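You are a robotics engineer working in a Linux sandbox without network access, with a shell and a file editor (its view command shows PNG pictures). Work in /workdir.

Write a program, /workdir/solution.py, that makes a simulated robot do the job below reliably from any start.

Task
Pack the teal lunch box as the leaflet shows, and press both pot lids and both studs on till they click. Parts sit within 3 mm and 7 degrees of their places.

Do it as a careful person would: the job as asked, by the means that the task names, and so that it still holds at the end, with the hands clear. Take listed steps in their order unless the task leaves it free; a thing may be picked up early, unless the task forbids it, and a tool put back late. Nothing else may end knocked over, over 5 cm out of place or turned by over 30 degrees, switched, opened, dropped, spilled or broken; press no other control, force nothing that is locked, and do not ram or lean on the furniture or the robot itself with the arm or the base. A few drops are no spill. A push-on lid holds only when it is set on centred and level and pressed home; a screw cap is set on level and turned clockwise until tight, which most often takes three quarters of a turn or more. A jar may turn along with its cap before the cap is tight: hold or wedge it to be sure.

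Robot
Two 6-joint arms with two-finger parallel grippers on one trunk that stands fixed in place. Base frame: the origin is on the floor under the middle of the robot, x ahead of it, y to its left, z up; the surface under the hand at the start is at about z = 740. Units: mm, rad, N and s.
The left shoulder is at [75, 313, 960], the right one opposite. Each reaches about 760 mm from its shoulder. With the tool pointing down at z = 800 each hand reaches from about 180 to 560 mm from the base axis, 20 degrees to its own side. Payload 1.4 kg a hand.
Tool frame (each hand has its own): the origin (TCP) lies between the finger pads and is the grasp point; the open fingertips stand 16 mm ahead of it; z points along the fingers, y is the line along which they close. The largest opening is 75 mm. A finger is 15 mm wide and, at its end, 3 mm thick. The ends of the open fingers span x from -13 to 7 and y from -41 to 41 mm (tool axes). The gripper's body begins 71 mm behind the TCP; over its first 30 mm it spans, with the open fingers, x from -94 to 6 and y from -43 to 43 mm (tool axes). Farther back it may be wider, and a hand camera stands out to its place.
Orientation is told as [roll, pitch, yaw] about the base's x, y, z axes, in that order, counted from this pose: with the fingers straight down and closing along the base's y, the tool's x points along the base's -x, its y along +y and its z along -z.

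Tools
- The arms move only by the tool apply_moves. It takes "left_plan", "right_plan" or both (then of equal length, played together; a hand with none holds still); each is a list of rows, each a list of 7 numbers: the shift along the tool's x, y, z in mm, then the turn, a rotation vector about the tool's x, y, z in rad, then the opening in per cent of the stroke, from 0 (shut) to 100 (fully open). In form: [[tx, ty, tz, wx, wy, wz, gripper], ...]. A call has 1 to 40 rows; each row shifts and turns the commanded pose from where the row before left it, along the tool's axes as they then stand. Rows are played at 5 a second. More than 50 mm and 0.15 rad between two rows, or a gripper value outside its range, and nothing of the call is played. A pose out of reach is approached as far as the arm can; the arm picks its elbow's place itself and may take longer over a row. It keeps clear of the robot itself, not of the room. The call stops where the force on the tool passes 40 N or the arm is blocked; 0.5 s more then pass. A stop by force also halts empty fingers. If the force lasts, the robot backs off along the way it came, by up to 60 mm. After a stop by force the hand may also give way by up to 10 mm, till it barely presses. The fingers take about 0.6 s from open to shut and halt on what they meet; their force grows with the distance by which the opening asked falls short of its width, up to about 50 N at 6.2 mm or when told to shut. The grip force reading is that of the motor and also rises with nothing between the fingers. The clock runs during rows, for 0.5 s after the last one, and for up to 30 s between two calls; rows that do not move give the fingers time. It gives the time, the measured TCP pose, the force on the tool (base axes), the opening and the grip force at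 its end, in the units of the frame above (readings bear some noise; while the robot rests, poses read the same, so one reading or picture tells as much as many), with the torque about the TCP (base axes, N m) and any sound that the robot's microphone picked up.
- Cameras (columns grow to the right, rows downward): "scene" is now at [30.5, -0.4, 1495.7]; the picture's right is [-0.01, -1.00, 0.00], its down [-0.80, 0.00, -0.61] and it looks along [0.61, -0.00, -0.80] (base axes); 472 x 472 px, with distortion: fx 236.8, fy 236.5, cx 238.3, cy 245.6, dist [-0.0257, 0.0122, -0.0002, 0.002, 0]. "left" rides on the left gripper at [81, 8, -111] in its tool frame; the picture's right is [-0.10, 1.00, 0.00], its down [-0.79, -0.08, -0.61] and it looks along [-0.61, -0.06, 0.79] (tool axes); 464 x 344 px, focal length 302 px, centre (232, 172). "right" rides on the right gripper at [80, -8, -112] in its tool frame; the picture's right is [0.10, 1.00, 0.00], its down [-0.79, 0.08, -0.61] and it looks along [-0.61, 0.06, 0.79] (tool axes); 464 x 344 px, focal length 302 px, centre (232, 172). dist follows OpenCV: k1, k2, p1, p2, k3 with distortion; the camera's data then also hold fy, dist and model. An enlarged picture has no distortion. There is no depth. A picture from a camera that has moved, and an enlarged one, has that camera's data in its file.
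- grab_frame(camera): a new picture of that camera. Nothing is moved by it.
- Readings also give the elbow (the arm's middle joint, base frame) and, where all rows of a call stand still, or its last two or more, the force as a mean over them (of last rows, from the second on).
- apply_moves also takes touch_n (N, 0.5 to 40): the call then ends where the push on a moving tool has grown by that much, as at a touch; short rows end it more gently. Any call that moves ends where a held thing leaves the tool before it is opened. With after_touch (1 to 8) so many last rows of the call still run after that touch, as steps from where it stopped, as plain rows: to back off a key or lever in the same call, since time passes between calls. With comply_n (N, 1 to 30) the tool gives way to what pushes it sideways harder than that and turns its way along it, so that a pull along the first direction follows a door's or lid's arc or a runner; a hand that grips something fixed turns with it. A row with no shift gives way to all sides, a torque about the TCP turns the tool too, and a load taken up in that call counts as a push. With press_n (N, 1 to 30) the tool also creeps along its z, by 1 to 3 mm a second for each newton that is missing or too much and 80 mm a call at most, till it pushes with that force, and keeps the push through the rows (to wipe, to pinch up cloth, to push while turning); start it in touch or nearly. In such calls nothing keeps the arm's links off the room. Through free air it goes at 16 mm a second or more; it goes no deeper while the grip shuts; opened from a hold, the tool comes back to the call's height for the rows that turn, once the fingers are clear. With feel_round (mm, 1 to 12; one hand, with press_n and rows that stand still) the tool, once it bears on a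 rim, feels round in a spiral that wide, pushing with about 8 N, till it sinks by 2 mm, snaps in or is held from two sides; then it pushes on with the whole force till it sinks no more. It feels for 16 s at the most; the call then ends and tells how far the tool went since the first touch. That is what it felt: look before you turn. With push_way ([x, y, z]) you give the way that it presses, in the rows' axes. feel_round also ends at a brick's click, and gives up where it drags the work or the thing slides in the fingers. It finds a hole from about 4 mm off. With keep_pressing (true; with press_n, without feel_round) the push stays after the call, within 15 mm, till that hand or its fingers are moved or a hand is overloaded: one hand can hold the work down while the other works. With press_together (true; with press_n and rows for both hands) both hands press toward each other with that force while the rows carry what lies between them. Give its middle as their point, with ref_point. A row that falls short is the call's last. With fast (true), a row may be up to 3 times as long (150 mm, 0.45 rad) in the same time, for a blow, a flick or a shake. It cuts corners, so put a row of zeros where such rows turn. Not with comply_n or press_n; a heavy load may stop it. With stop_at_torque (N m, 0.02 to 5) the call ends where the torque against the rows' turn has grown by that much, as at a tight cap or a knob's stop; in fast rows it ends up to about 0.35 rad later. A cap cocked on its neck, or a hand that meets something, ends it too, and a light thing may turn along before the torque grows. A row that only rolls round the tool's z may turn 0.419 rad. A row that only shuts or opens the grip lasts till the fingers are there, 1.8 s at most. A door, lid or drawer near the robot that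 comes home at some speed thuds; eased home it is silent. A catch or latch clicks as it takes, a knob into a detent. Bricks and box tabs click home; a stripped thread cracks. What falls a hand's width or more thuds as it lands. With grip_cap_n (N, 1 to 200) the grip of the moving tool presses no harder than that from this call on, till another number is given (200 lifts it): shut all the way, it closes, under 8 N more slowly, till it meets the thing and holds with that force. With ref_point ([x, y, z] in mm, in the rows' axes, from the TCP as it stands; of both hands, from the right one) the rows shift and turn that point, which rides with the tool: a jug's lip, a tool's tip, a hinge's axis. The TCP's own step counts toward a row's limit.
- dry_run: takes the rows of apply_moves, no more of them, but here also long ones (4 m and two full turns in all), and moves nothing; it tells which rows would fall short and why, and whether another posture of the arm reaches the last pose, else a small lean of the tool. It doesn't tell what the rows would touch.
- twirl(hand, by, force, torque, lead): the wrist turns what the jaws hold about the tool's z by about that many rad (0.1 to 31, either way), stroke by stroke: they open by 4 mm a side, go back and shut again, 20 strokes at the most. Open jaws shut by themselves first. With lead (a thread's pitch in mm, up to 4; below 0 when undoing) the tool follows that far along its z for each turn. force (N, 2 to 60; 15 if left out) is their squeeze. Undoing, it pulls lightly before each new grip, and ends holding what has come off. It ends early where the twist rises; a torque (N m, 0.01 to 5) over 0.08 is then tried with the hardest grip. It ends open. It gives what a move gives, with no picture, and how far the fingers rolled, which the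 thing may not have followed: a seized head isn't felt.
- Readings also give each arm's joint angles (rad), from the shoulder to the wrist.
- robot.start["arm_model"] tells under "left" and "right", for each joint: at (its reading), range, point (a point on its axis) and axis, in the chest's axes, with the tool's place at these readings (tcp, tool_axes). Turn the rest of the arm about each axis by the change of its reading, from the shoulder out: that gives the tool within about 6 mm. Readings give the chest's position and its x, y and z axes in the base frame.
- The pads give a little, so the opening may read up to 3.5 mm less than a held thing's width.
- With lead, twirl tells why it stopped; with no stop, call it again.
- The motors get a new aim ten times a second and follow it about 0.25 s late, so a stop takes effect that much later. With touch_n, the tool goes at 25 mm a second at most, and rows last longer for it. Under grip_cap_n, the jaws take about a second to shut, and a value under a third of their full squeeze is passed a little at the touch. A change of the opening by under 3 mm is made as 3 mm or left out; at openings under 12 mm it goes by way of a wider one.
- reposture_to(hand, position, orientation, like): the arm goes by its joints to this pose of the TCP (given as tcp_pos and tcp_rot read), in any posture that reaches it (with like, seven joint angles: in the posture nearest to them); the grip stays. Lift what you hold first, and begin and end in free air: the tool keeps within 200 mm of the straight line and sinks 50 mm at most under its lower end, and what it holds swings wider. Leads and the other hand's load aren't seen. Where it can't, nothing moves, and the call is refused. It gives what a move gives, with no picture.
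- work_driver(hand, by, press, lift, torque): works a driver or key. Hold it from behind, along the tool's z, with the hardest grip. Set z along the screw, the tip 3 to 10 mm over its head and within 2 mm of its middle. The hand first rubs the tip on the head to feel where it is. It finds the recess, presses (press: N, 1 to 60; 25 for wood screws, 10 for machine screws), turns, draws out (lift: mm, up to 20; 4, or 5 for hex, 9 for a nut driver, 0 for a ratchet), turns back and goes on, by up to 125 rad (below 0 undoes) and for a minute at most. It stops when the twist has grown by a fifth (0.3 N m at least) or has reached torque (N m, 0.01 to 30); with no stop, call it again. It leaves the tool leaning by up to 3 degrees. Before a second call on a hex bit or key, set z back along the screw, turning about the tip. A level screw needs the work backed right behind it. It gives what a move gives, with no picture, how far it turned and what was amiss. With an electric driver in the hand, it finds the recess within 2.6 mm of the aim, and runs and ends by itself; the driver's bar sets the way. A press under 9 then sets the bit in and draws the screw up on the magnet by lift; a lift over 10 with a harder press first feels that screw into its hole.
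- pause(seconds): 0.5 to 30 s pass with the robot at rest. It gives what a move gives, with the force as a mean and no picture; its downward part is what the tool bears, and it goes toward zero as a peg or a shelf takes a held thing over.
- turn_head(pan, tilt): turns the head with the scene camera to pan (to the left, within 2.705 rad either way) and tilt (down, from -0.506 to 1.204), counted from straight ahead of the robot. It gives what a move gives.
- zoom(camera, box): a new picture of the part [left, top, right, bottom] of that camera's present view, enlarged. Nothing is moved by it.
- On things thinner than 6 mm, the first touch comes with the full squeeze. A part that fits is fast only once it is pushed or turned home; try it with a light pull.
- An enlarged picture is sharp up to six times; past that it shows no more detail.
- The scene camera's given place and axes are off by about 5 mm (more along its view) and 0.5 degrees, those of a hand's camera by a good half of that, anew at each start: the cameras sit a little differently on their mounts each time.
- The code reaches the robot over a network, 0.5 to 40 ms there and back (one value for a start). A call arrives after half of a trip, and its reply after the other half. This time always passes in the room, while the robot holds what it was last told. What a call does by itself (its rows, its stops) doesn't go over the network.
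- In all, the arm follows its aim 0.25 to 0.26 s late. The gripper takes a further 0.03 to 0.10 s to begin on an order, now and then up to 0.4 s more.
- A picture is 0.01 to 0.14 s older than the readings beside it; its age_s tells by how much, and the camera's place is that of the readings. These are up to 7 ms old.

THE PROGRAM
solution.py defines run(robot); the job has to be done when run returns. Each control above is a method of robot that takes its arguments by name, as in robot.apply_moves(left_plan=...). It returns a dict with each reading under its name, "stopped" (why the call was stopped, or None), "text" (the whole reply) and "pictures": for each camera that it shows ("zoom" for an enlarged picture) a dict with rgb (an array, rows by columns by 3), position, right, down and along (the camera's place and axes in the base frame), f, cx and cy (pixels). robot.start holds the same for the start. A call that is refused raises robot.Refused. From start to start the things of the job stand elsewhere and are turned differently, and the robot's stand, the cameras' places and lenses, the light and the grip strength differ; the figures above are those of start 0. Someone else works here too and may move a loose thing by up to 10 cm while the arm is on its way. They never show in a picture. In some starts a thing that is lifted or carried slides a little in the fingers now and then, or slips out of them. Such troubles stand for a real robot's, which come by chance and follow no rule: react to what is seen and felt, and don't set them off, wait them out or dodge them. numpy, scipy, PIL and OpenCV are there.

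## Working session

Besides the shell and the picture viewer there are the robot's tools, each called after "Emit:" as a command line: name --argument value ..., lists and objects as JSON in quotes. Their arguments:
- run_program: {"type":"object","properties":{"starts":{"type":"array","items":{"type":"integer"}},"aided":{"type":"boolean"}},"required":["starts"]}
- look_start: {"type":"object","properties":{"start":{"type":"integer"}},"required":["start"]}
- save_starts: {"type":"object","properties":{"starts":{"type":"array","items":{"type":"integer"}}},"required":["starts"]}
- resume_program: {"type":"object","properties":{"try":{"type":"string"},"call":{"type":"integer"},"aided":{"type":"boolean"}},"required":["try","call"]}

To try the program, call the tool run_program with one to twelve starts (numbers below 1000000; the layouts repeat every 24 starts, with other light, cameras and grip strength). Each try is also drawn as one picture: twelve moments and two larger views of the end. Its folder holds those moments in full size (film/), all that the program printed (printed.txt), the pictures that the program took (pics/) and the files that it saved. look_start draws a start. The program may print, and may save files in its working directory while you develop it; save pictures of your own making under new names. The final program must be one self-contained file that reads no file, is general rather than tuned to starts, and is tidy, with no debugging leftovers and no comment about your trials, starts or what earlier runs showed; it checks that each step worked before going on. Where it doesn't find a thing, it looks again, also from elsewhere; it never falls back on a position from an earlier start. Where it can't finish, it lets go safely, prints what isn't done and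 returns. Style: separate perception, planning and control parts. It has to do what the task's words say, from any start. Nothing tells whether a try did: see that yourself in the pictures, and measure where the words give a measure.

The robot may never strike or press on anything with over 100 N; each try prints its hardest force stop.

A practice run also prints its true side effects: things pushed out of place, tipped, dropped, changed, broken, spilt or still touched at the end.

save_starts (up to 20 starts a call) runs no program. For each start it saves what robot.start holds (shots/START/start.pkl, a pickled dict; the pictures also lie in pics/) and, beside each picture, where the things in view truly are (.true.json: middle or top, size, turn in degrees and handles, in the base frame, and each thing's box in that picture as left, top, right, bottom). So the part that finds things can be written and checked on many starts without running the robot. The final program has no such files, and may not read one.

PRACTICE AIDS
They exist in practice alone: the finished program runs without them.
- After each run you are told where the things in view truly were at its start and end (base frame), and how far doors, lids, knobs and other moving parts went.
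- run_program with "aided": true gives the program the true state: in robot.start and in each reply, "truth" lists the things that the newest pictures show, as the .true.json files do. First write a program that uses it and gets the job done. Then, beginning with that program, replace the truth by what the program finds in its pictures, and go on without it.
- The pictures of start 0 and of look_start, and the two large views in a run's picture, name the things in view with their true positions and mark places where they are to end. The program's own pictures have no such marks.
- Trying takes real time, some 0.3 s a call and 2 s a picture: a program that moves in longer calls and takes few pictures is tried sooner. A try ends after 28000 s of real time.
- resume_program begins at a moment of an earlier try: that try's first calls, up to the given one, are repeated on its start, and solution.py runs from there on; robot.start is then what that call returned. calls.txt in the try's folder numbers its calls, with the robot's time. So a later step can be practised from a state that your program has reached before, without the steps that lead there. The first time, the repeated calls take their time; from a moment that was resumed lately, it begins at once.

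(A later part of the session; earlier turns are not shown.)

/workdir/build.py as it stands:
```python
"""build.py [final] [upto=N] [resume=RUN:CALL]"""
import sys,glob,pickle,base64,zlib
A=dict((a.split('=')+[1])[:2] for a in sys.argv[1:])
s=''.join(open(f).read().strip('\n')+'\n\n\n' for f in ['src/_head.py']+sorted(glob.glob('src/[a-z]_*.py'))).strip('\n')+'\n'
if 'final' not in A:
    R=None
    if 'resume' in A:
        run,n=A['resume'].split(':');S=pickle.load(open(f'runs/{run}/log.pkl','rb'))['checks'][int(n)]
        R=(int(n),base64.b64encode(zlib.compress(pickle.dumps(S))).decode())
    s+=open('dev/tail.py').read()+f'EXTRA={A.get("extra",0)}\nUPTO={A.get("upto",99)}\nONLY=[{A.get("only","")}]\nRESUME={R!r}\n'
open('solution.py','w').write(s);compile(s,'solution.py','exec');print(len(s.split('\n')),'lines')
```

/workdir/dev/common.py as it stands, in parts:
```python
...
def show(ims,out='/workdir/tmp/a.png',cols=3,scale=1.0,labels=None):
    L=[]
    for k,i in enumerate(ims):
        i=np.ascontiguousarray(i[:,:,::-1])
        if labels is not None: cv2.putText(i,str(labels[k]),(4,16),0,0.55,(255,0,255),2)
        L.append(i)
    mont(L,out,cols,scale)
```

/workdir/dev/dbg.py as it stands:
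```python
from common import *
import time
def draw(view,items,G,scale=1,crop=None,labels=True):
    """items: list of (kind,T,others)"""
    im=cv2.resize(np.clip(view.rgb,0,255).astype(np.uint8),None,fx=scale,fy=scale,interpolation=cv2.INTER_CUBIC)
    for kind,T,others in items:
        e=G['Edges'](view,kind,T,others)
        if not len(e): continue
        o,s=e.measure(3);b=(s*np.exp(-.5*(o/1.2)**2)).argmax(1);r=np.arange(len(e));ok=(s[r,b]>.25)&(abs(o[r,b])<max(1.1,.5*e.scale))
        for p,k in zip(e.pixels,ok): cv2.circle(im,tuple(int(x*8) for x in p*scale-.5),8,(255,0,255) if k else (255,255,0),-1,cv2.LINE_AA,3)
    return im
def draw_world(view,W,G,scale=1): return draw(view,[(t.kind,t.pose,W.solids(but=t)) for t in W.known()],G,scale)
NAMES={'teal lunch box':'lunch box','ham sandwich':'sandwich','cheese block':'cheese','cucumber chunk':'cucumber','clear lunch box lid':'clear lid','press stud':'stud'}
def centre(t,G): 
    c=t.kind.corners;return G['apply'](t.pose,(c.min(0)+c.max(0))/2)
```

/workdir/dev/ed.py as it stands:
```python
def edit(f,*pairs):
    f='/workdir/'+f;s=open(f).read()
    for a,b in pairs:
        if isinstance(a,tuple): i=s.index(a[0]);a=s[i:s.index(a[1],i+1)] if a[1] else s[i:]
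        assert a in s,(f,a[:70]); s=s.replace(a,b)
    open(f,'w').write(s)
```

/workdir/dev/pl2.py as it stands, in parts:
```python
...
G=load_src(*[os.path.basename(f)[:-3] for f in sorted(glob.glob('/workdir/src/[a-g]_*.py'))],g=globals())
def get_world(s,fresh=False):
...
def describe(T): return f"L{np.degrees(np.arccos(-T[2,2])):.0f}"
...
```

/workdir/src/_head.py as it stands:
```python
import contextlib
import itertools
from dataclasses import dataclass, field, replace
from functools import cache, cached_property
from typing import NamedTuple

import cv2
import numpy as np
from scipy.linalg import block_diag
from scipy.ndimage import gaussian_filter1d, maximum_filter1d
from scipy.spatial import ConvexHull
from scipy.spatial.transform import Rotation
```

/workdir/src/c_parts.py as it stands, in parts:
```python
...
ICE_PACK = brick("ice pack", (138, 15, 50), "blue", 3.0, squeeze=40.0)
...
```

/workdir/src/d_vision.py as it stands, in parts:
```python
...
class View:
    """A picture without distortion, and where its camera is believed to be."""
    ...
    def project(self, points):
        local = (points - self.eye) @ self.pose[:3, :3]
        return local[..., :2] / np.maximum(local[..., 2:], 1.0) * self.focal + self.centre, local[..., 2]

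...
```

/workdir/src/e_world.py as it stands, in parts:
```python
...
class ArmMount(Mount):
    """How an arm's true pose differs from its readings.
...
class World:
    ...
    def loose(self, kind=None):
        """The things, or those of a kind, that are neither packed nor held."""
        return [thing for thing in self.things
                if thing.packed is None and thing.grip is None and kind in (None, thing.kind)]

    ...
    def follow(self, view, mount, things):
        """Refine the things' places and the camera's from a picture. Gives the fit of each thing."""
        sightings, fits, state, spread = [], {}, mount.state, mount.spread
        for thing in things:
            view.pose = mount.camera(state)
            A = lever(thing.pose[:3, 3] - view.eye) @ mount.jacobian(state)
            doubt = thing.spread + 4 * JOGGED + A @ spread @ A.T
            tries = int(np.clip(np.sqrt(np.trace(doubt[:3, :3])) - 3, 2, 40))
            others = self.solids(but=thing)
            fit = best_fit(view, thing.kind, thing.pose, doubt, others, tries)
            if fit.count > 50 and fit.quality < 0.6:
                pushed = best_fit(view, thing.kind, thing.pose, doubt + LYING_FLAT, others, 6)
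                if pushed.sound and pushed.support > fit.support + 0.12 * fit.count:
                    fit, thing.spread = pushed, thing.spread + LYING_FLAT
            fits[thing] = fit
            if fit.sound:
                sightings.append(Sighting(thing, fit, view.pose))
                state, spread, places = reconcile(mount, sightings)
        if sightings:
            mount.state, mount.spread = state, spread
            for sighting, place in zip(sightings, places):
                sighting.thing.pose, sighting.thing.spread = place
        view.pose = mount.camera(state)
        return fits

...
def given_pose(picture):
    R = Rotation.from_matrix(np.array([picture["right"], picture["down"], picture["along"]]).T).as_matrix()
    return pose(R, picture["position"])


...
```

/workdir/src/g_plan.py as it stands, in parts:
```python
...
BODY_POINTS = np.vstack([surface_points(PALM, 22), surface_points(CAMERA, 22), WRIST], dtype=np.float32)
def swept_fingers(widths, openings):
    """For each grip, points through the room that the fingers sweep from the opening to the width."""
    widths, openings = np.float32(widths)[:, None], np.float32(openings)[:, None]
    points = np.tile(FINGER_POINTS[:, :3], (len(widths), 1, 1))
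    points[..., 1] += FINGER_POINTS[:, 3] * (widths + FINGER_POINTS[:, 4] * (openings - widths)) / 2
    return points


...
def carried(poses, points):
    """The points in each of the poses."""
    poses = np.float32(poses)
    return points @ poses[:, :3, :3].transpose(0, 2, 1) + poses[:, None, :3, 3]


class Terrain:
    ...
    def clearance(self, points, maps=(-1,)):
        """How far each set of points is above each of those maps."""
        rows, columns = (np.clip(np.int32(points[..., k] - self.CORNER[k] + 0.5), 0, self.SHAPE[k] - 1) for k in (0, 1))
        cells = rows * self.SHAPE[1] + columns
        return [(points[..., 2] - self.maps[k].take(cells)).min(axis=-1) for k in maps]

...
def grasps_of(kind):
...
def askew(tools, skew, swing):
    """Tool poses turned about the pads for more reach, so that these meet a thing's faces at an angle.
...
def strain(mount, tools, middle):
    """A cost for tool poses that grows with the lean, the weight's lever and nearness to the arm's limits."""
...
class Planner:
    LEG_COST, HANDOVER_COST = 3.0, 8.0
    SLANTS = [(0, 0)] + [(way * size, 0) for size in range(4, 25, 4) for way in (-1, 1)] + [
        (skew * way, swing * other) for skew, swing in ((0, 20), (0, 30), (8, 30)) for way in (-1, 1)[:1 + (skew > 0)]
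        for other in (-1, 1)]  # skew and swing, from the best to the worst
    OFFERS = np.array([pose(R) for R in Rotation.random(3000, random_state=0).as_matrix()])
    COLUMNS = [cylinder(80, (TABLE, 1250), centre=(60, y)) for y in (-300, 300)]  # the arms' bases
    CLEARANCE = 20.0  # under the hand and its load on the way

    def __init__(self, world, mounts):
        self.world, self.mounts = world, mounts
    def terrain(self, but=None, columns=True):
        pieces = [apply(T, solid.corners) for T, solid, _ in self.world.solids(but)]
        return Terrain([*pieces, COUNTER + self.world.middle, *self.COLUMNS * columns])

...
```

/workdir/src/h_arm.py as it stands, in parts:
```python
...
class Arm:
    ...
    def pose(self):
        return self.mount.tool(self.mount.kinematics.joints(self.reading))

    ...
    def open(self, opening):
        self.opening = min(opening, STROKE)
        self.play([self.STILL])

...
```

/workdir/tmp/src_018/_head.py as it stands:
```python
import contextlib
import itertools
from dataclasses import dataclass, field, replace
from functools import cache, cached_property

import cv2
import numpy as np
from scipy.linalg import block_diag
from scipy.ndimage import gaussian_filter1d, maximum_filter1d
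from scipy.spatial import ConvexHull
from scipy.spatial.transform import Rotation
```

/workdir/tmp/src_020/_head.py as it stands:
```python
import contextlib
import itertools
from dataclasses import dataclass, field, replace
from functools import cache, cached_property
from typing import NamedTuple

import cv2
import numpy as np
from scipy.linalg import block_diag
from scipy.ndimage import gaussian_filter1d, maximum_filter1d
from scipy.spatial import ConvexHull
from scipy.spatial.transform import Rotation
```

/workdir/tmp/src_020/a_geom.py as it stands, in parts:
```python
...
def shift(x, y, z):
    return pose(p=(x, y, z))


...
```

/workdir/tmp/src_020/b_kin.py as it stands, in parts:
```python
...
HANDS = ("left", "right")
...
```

View /workdir/runs/021_start8/film.png

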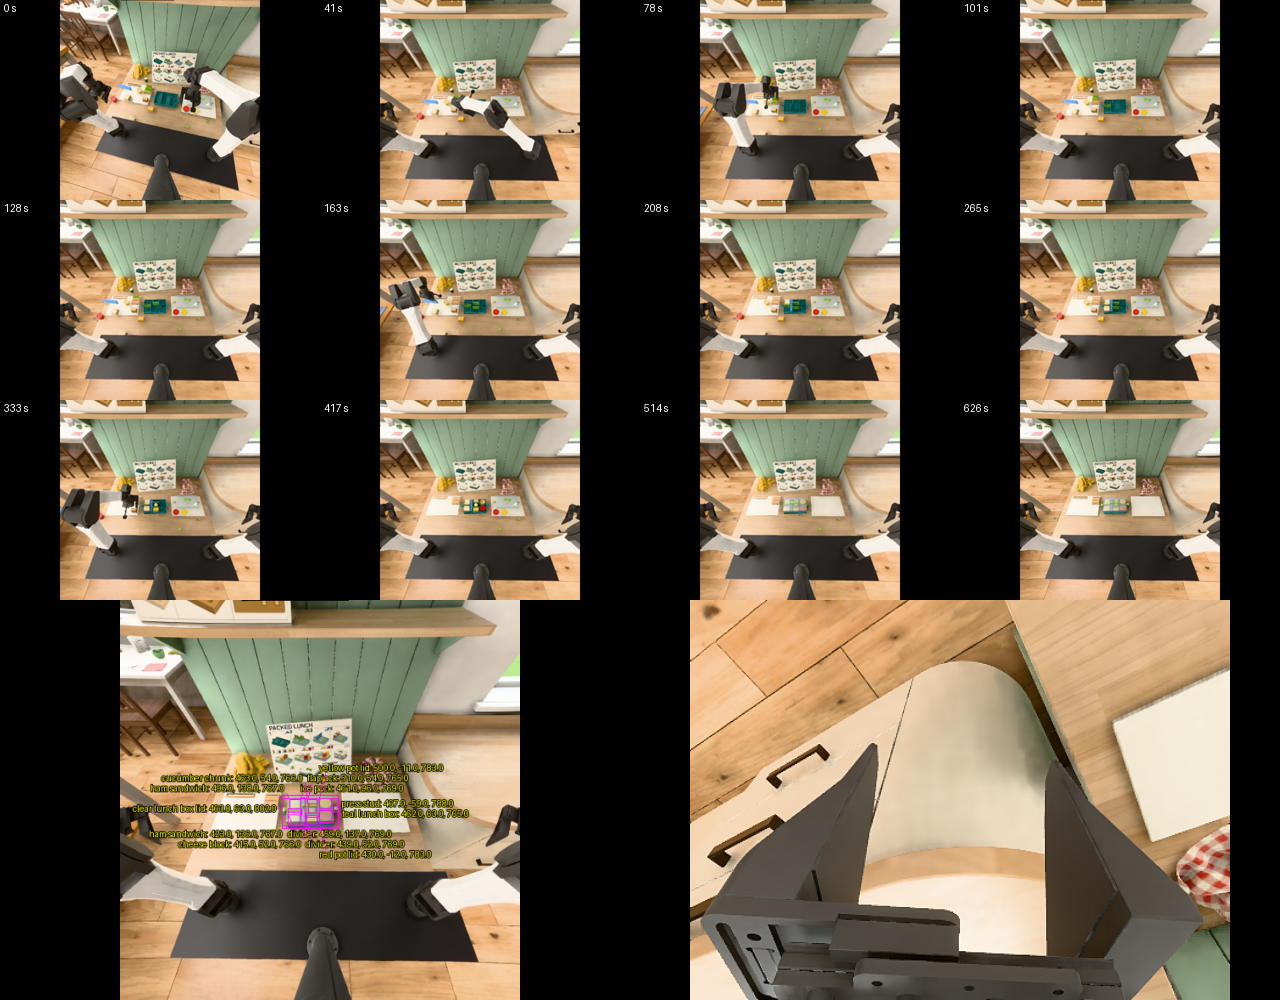

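```bash
cd /workdir/dev; export OMP_NUM_THREADS=1; grep -n "lidboa:[0-9n]*d" ../runs/021_start8/trace.txt | sed -E 's/^([0-9]+): *([a-z]+#[0-9]+).*(lidboa:[0-9nd]*).*/\2 \3/' | tr '\n' ';'; python3 - <<'E'
from pl2 import *
s=5;W=get_world(s);pic=pickle.load(open(f'/workdir/tmp/mosaic{s}.pkl','rb'));v=View(pic['rgb'],pic['f'],np.array([pic['cx'],pic['cy']]),given_pose(pic))
t=W.loose(ICE_PACK)[0];u=np.int32(v.project(t.pose[:3,3])[0]);im=np.clip(pic['rgb'],0,255).astype(np.uint8)[max(u[1]-120,0):u[1]+220,u[0]-200:u[0]+300];show([im],scale=2,cols=1);print(t.pose)
eye=shift(81,8,-111);P=Planner(W,{h:ArmMount(h,eye) for h in HANDS});ter=P.terrain(but=t);G=grasps_of(ICE_PACK);m=P.mounts['left']
for sl in [(0,0),(24,0),(-24,0),(30,0),(-30,0),(0,30),(0,-30),(0,40),(0,-40),(12,30),(-12,30),(12,-30),(-12,-30)]:
    tools=askew(((t.pose@ICE_PACK.symmetries)[:,None]@G.poses).reshape(-1,4,4),*sl);w=np.tile(G.widths,4)
    c=strain(m,tools,t.pose[:3,3]);ok=np.flatnonzero(np.isfinite(c)&(w==50))
    if not len(ok): print(sl,'unreachable');continue
    sw=swept_fingers(w[ok],np.minimum(w[ok]+8+.4*(abs(sl[0])+abs(sl[1])),75));a,=ter.clearance(carried(tools[ok],sw),(0,));b,=ter.clearance(carried(tools[ok],BODY_POINTS))
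    k=np.minimum(a,b-4).argmax();print(sl,len(ok),'fingers',a.max().round(1),'body',b.max().round(1),'best',a[k].round(1),b[k].round(1),describe(tools[ok[k]]))
E
```

```text
2:   search [('lunbox', array([472.,  59., 733.])), ('fooboa', array([491., 373., 734.])), ('lidboa', array([ 490., -258.,  733.]))] cam6.6/0.2 lunbox:85d3 fooboa:68d3 lidboa:71d3;look#18 lidboa:83d2;survey#27 lidboa:78d2;inspect#178 lidboa:84d2;look#223 lidboa:81d4;look#303 lidboa:85d4;inspect#316 lidboa:93d2;look#464 lidboa:81d24;look#484 lidboa:93d23;[[ -0.5   -0.07   0.86 688.69]
 [  0.87  -0.04   0.5  459.96]
 [ -0.     1.     0.08 749.11]
 [  0.     0.     0.     1.  ]]
(0, 0) unreachable
(24, 0) 94 fingers -11.8 body 21.5 best -11.8 13.6 L29
(-24, 0) 76 fingers -9.5 body 24.3 best -9.5 -0.0 L53
(30, 0) 112 fingers -15.3 body 12.5 best -15.3 4.6 L35
(-30, 0) 96 fingers -13.1 body 16.2 best -13.1 -6.5 L55
(0, 30) 14 fingers -0.0 body 2.1 best -0.0 2.1 L53
(0, -30) unreachable
(0, 40) 28 fingers -0.2 body 20.4 best -0.4 12.9 L45
(0, -40) unreachable
(12, 30) unreachable
(-12, 30) 46 fingers -4.9 body 28.7 best -5.9 12.4 L48
(12, -30) unreachable
(-12, -30) unreachable
```

View /workdir/tmp/a.png

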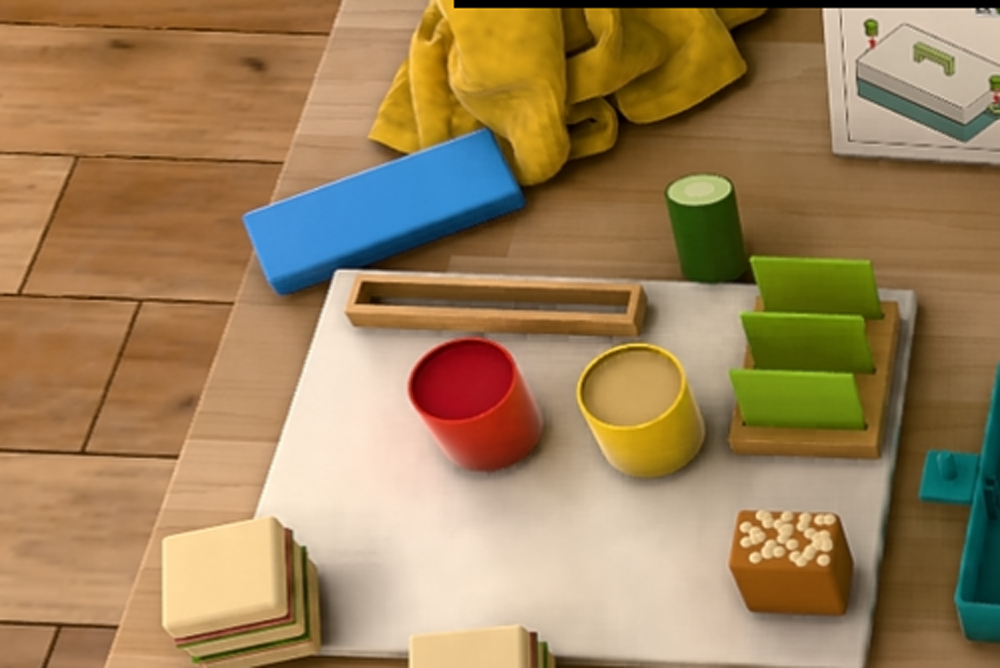

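```bash
cd /workdir; export OMP_NUM_THREADS=1; python3 - <<'E'
exec(open('dev/ed.py').read())
edit('src/g_plan.py',(('    SLANTS = ','    OFFERS'),'''    SLANTS = sorted(itertools.product(range(-24, 25, 4), (0,)), key=np.linalg.norm) + [
        (skew, swing * way) for swing in (20, 28, 34, 40) for skew in (0, 4, -4) for way in (-1, 1)]  # best first
'''))
edit('src/e_world.py',('if fit.count > 50 and fit.quality < 0.6:','if fit.count > 50 and fit.quality < 0.6 and thing not in self.boards:'))
E
cd dev; ONLY=3 python3 pl2.py 5 2 6
```

```text
== 5 1 s: ice pack l33.5 w50 L45s0/34 p[0. 2. 0.] >>HAND(L53) r9.9 w15 L59 p[-54.   0.  15.] @L23
== 2 1 s: ice pack l9.1 w15 L37s24/0 p[-40.   0.  15.] @L38
== 6 1 s: ice pack l8.2 w15 L22s20/0 p[-40.   0.  15.] @L22
```

```bash
cd /workdir; python3 build.py only=3
```

```text
2367 lines
```

Emit:
run_program --starts '[5,29]' --aided true

```text
start 5: the program ran to its end; ended at 119 s after 85 calls; force stops 0; side effects: none; picture: runs/022_start5/film.png
truly, at the start (base frame, mm): teal lunch box middle [504.0, 16.0, 765.0], turned -93.0 degrees; ice pack middle [686.0, 464.0, 749.0], turned 120.0 degrees; divider middle [546.0, 215.0, 775.0], turned -90.0 degrees; divider middle [581.0, 215.0, 775.0], turned -90.0 degrees; divider middle [616.0, 215.0, 775.0], turned -90.0 degrees; ham sandwich middle [428.0, 459.0, 773.0], turned -73.0 degrees; ham sandwich middle [383.0, 338.0, 768.0], turned 99.0 degrees; cheese block middle [343.0, 226.0, 762.0], turned -141.0 degrees; flapjack middle [458.0, 207.0, 771.0], turned -90.0 degrees; cucumber chunk middle [665.0, 282.0, 766.0], turned -115.0 degrees; red pot middle [542.0, 375.0, 771.0], turned -90.0 degrees; yellow pot middle [542.0, 293.0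, 771.0], turned -90.0 degrees; clear lunch box lid middle [566.0, -303.0, 778.0], turned -90.0 degrees; red pot lid middle [452.0, -188.0, 756.0], turned -90.0 degrees; yellow pot lid middle [362.0, -55.0, 746.0], turned 87.0 degrees; press stud middle [358.0, -330.0, 750.0], turned -25.0 degrees
truly, at the end (base frame, mm): teal lunch box middle [503.0, 16.0, 765.0], turned -93.0 degrees; ice pack middle [504.0, 49.0, 769.0], turned 177.0 degrees; divider middle [545.0, 212.0, 775.0], turned -91.0 degrees; divider middle [578.0, 211.0, 775.0], turned -91.0 degrees; divider middle [613.0, 211.0, 775.0], turned -91.0 degrees; ham sandwich middle [429.0, 457.0, 773.0], turned -74.0 degrees; ham sandwich middle [382.0, 337.0, 768.0], turned 97.0 degrees; cheese block middle [343.0, 226.0, 762.0], turned -141.0 degrees; flapjack middle [456.0, 205.0, 771.0], turned -91.0 degrees; cucumber chunk middle [665.0, 281.0, 766.0], turned -110.0 degrees; red pot middle [542.0, 372.0, 771.0], turned -90.0 degrees; yellow pot middle [541.0, 290.0, 771.0], turned -90.0 degrees; clear lunch box lid middle [566.0, -303.0, 778.0], turned -90.0 degrees; red pot lid middle [452.0, -188.0, 756.0], turned -90.0 degrees; yellow pot lid middle [362.0, -55.0, 746.0], turned 87.0 degrees; press stud middle [358.0, -330.0, 750.0], turned -25.0 degrees

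start 29: the program ran to its end; ended at 63 s after 64 calls; force stops 0; side effects: none; picture: runs/022_start29/film.png
truly, at the start (base frame, mm): teal lunch box middle [504.0, 16.0, 765.0], turned -93.0 degrees; ice pack middle [686.0, 464.0, 749.0], turned 120.0 degrees; divider middle [546.0, 215.0, 775.0], turned -90.0 degrees; divider middle [581.0, 215.0, 775.0], turned -90.0 degrees; divider middle [616.0, 215.0, 775.0], turned -90.0 degrees; ham sandwich middle [428.0, 459.0, 773.0], turned -73.0 degrees; ham sandwich middle [383.0, 338.0, 768.0], turned 99.0 degrees; cheese block middle [343.0, 226.0, 762.0], turned -141.0 degrees; flapjack middle [458.0, 207.0, 771.0], turned -90.0 degrees; cucumber chunk middle [665.0, 282.0, 766.0], turned -115.0 degrees; red pot middle [542.0, 375.0, 771.0], turned -90.0 degrees; yellow pot middle [542.0, 293.0, 771.0], turned -90.0 degrees; clear lunch box lid middle [566.0, -303.0, 778.0], turned -90.0 degrees; red pot lid middle [452.0, -188.0, 756.0], turned -90.0 degrees; yellow pot lid middle [362.0, -55.0, 746.0], turned 87.0 degrees; press stud middle [358.0, -330.0, 750.0], turned -25.0 degrees
truly, at the end (base frame, mm): teal lunch box middle [504.0, 16.0, 765.0], turned -93.0 degrees; ice pack middle [686.0, 464.0, 749.0], turned 120.0 degrees; divider middle [546.0, 215.0, 775.0], turned -90.0 degrees; divider middle [581.0, 215.0, 775.0], turned -90.0 degrees; divider middle [616.0, 215.0, 775.0], turned -90.0 degrees; ham sandwich middle [428.0, 459.0, 773.0], turned -73.0 degrees; ham sandwich middle [383.0, 338.0, 768.0], turned 99.0 degrees; cheese block middle [343.0, 226.0, 762.0], turned -141.0 degrees; flapjack middle [458.0, 207.0, 771.0], turned -90.0 degrees; cucumber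 chunk middle [665.0, 282.0, 766.0], turned -115.0 degrees; red pot middle [542.0, 375.0, 771.0], turned -90.0 degrees; yellow pot middle [542.0, 293.0, 771.0], turned -90.0 degrees; clear lunch box lid middle [566.0, -303.0, 778.0], turned -90.0 degrees; red pot lid middle [452.0, -188.0, 756.0], turned -90.0 degrees; yellow pot lid middle [362.0, -55.0, 746.0], turned 87.0 degrees; press stud middle [358.0, -330.0, 750.0], turned -25.0 degrees
Trying again: no ice pack is found that can be taken
Trying again: no ice pack is found that can be taken
Trying again: no ice pack is found that can be taken
Trying again: no ice pack is found that can be taken
GAVE UP ice pack
```

```bash
cd /workdir; awk '/^== 3/{p=1} p' runs/022_start5/trace.txt | cut -c1-250; cd dev; python3 rp.py 022_start5 $(grep -o "look#[0-9]*" ../runs/022_start5/trace.txt | sed -n 7,9p | cut -c6-) c=3
```

```text
== 3 ice pack @34 t=52.8
  take icepac left at [687. 461. 749.] w50 lean52 skew0/34 cost30.9 VIA
  look#36 l cam0.7/0.3 fooboa:60 icepac:95 cuc:0n48
   settle x4 miss 1.4/1.5
   #43 64.9s {'grip_cap_n': 40.0} w 49.6 g 38.5 F [5.0, 5.1, 1.6]  
  look#47 l held[True 44/70 [-3.6 -0.2  9.7  1.5  0.2 -1.3]] cam1.7/0.2 fooboa:67d3 cuc:4n42 ERR[4.9 0.6 1.9] tilt 7/84
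  stopover [300.  77. 809.] 
  look#49 l held[True 64/65 [-0.2  0.   0.3  0.  -0.  -0.1]] cam2.6/0.5 yelpotlid:95 ERR[1.  0.  0.2] tilt 1/90
  inspect#56 cam0.0/0.0 icepac:95d3 fooboa:87 yelpotlid:85 che:81 fla:69d3 ERR[0.4 1.2 0.2] tilt 0/90
== 3 ice pack @56 t=83.3
  take icepac right at [301.  79. 809.] w15 lean38 skew-4/0 cost2.8 
  look#58 r cam2.7/0.3 icepac:63 fooboa:65 che:96
   #61 92.7s {'grip_cap_n': 40.0} w 14.1 g 36.6 F [-5.6, -3.3, 0.7]  
  look#66 r held[True 89 [0.2 0.3 0.1 0.4 0.1 0.4]] cam1.3/0.3 fooboa:78d2 che:93 fla:69 ERR[ 0.  1. -1.] tilt 3/90
  look#68 r held[True 83 [ 0.3 -0.1 -0.2 -0.1  0.1 -0.1]] cam2.3/0.4 lunbox:76 fooboa:44n20 div1:70 div0:87 ERR[ 3.1 -0.6 -0.4] tilt 1/180
  look#72 r held[True 89 [ 0.1 -0.  -0.1 -0.   0.1  0. ]] cam0.3/0.0 lunbox:73 fooboa:54 div1:66 div0:80 ERR[ 2.3  0.3 -0.3] tilt 0/180
   insert 31>31.6(-0.6,0.4)F0 26>30.3(0.2,1.0)F4 23>28.0(2.2,1.3)F6 19>26.7(5.7,0.8)F6 X 30>29.3(2.8,0.1)F-3 23>26.7(2.6,-0.3)F2 19>20.8(2.4,0.0)F0 8>11.1(2.8,-0.2)F1 -2>0.9(2.8,0.1)F3 -> True
  inspect#85 cam0.0/0.0 lunbox:81 yelpotlid:91 icepac:90d2 ERR[ 0.8 -0.2  0.1] tilt 0/180
  sits True [-0.5 -0.3 -0.1 -0.1  0.1 -0.1]
time 119.0 cpu 21
```

View /workdir/tmp/a.png

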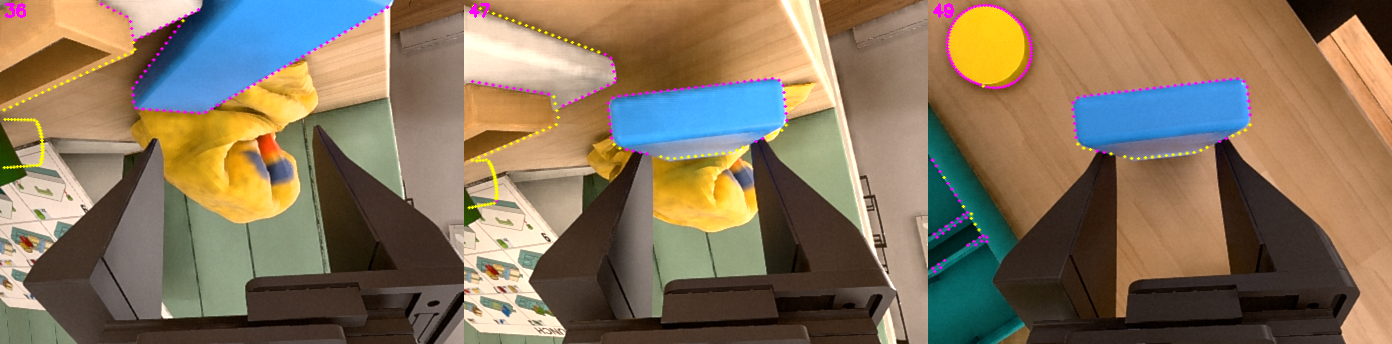

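```bash
cd /workdir; wc -l src/*
```

```text
    14 src/_head.py
   134 src/a_geom.py
    65 src/b_kin.py
   256 src/c_parts.py
   333 src/d_vision.py
   346 src/e_world.py
   149 src/f_eyes.py
   400 src/g_plan.py
   145 src/h_arm.py
   338 src/i_job.py
  2180 total
```

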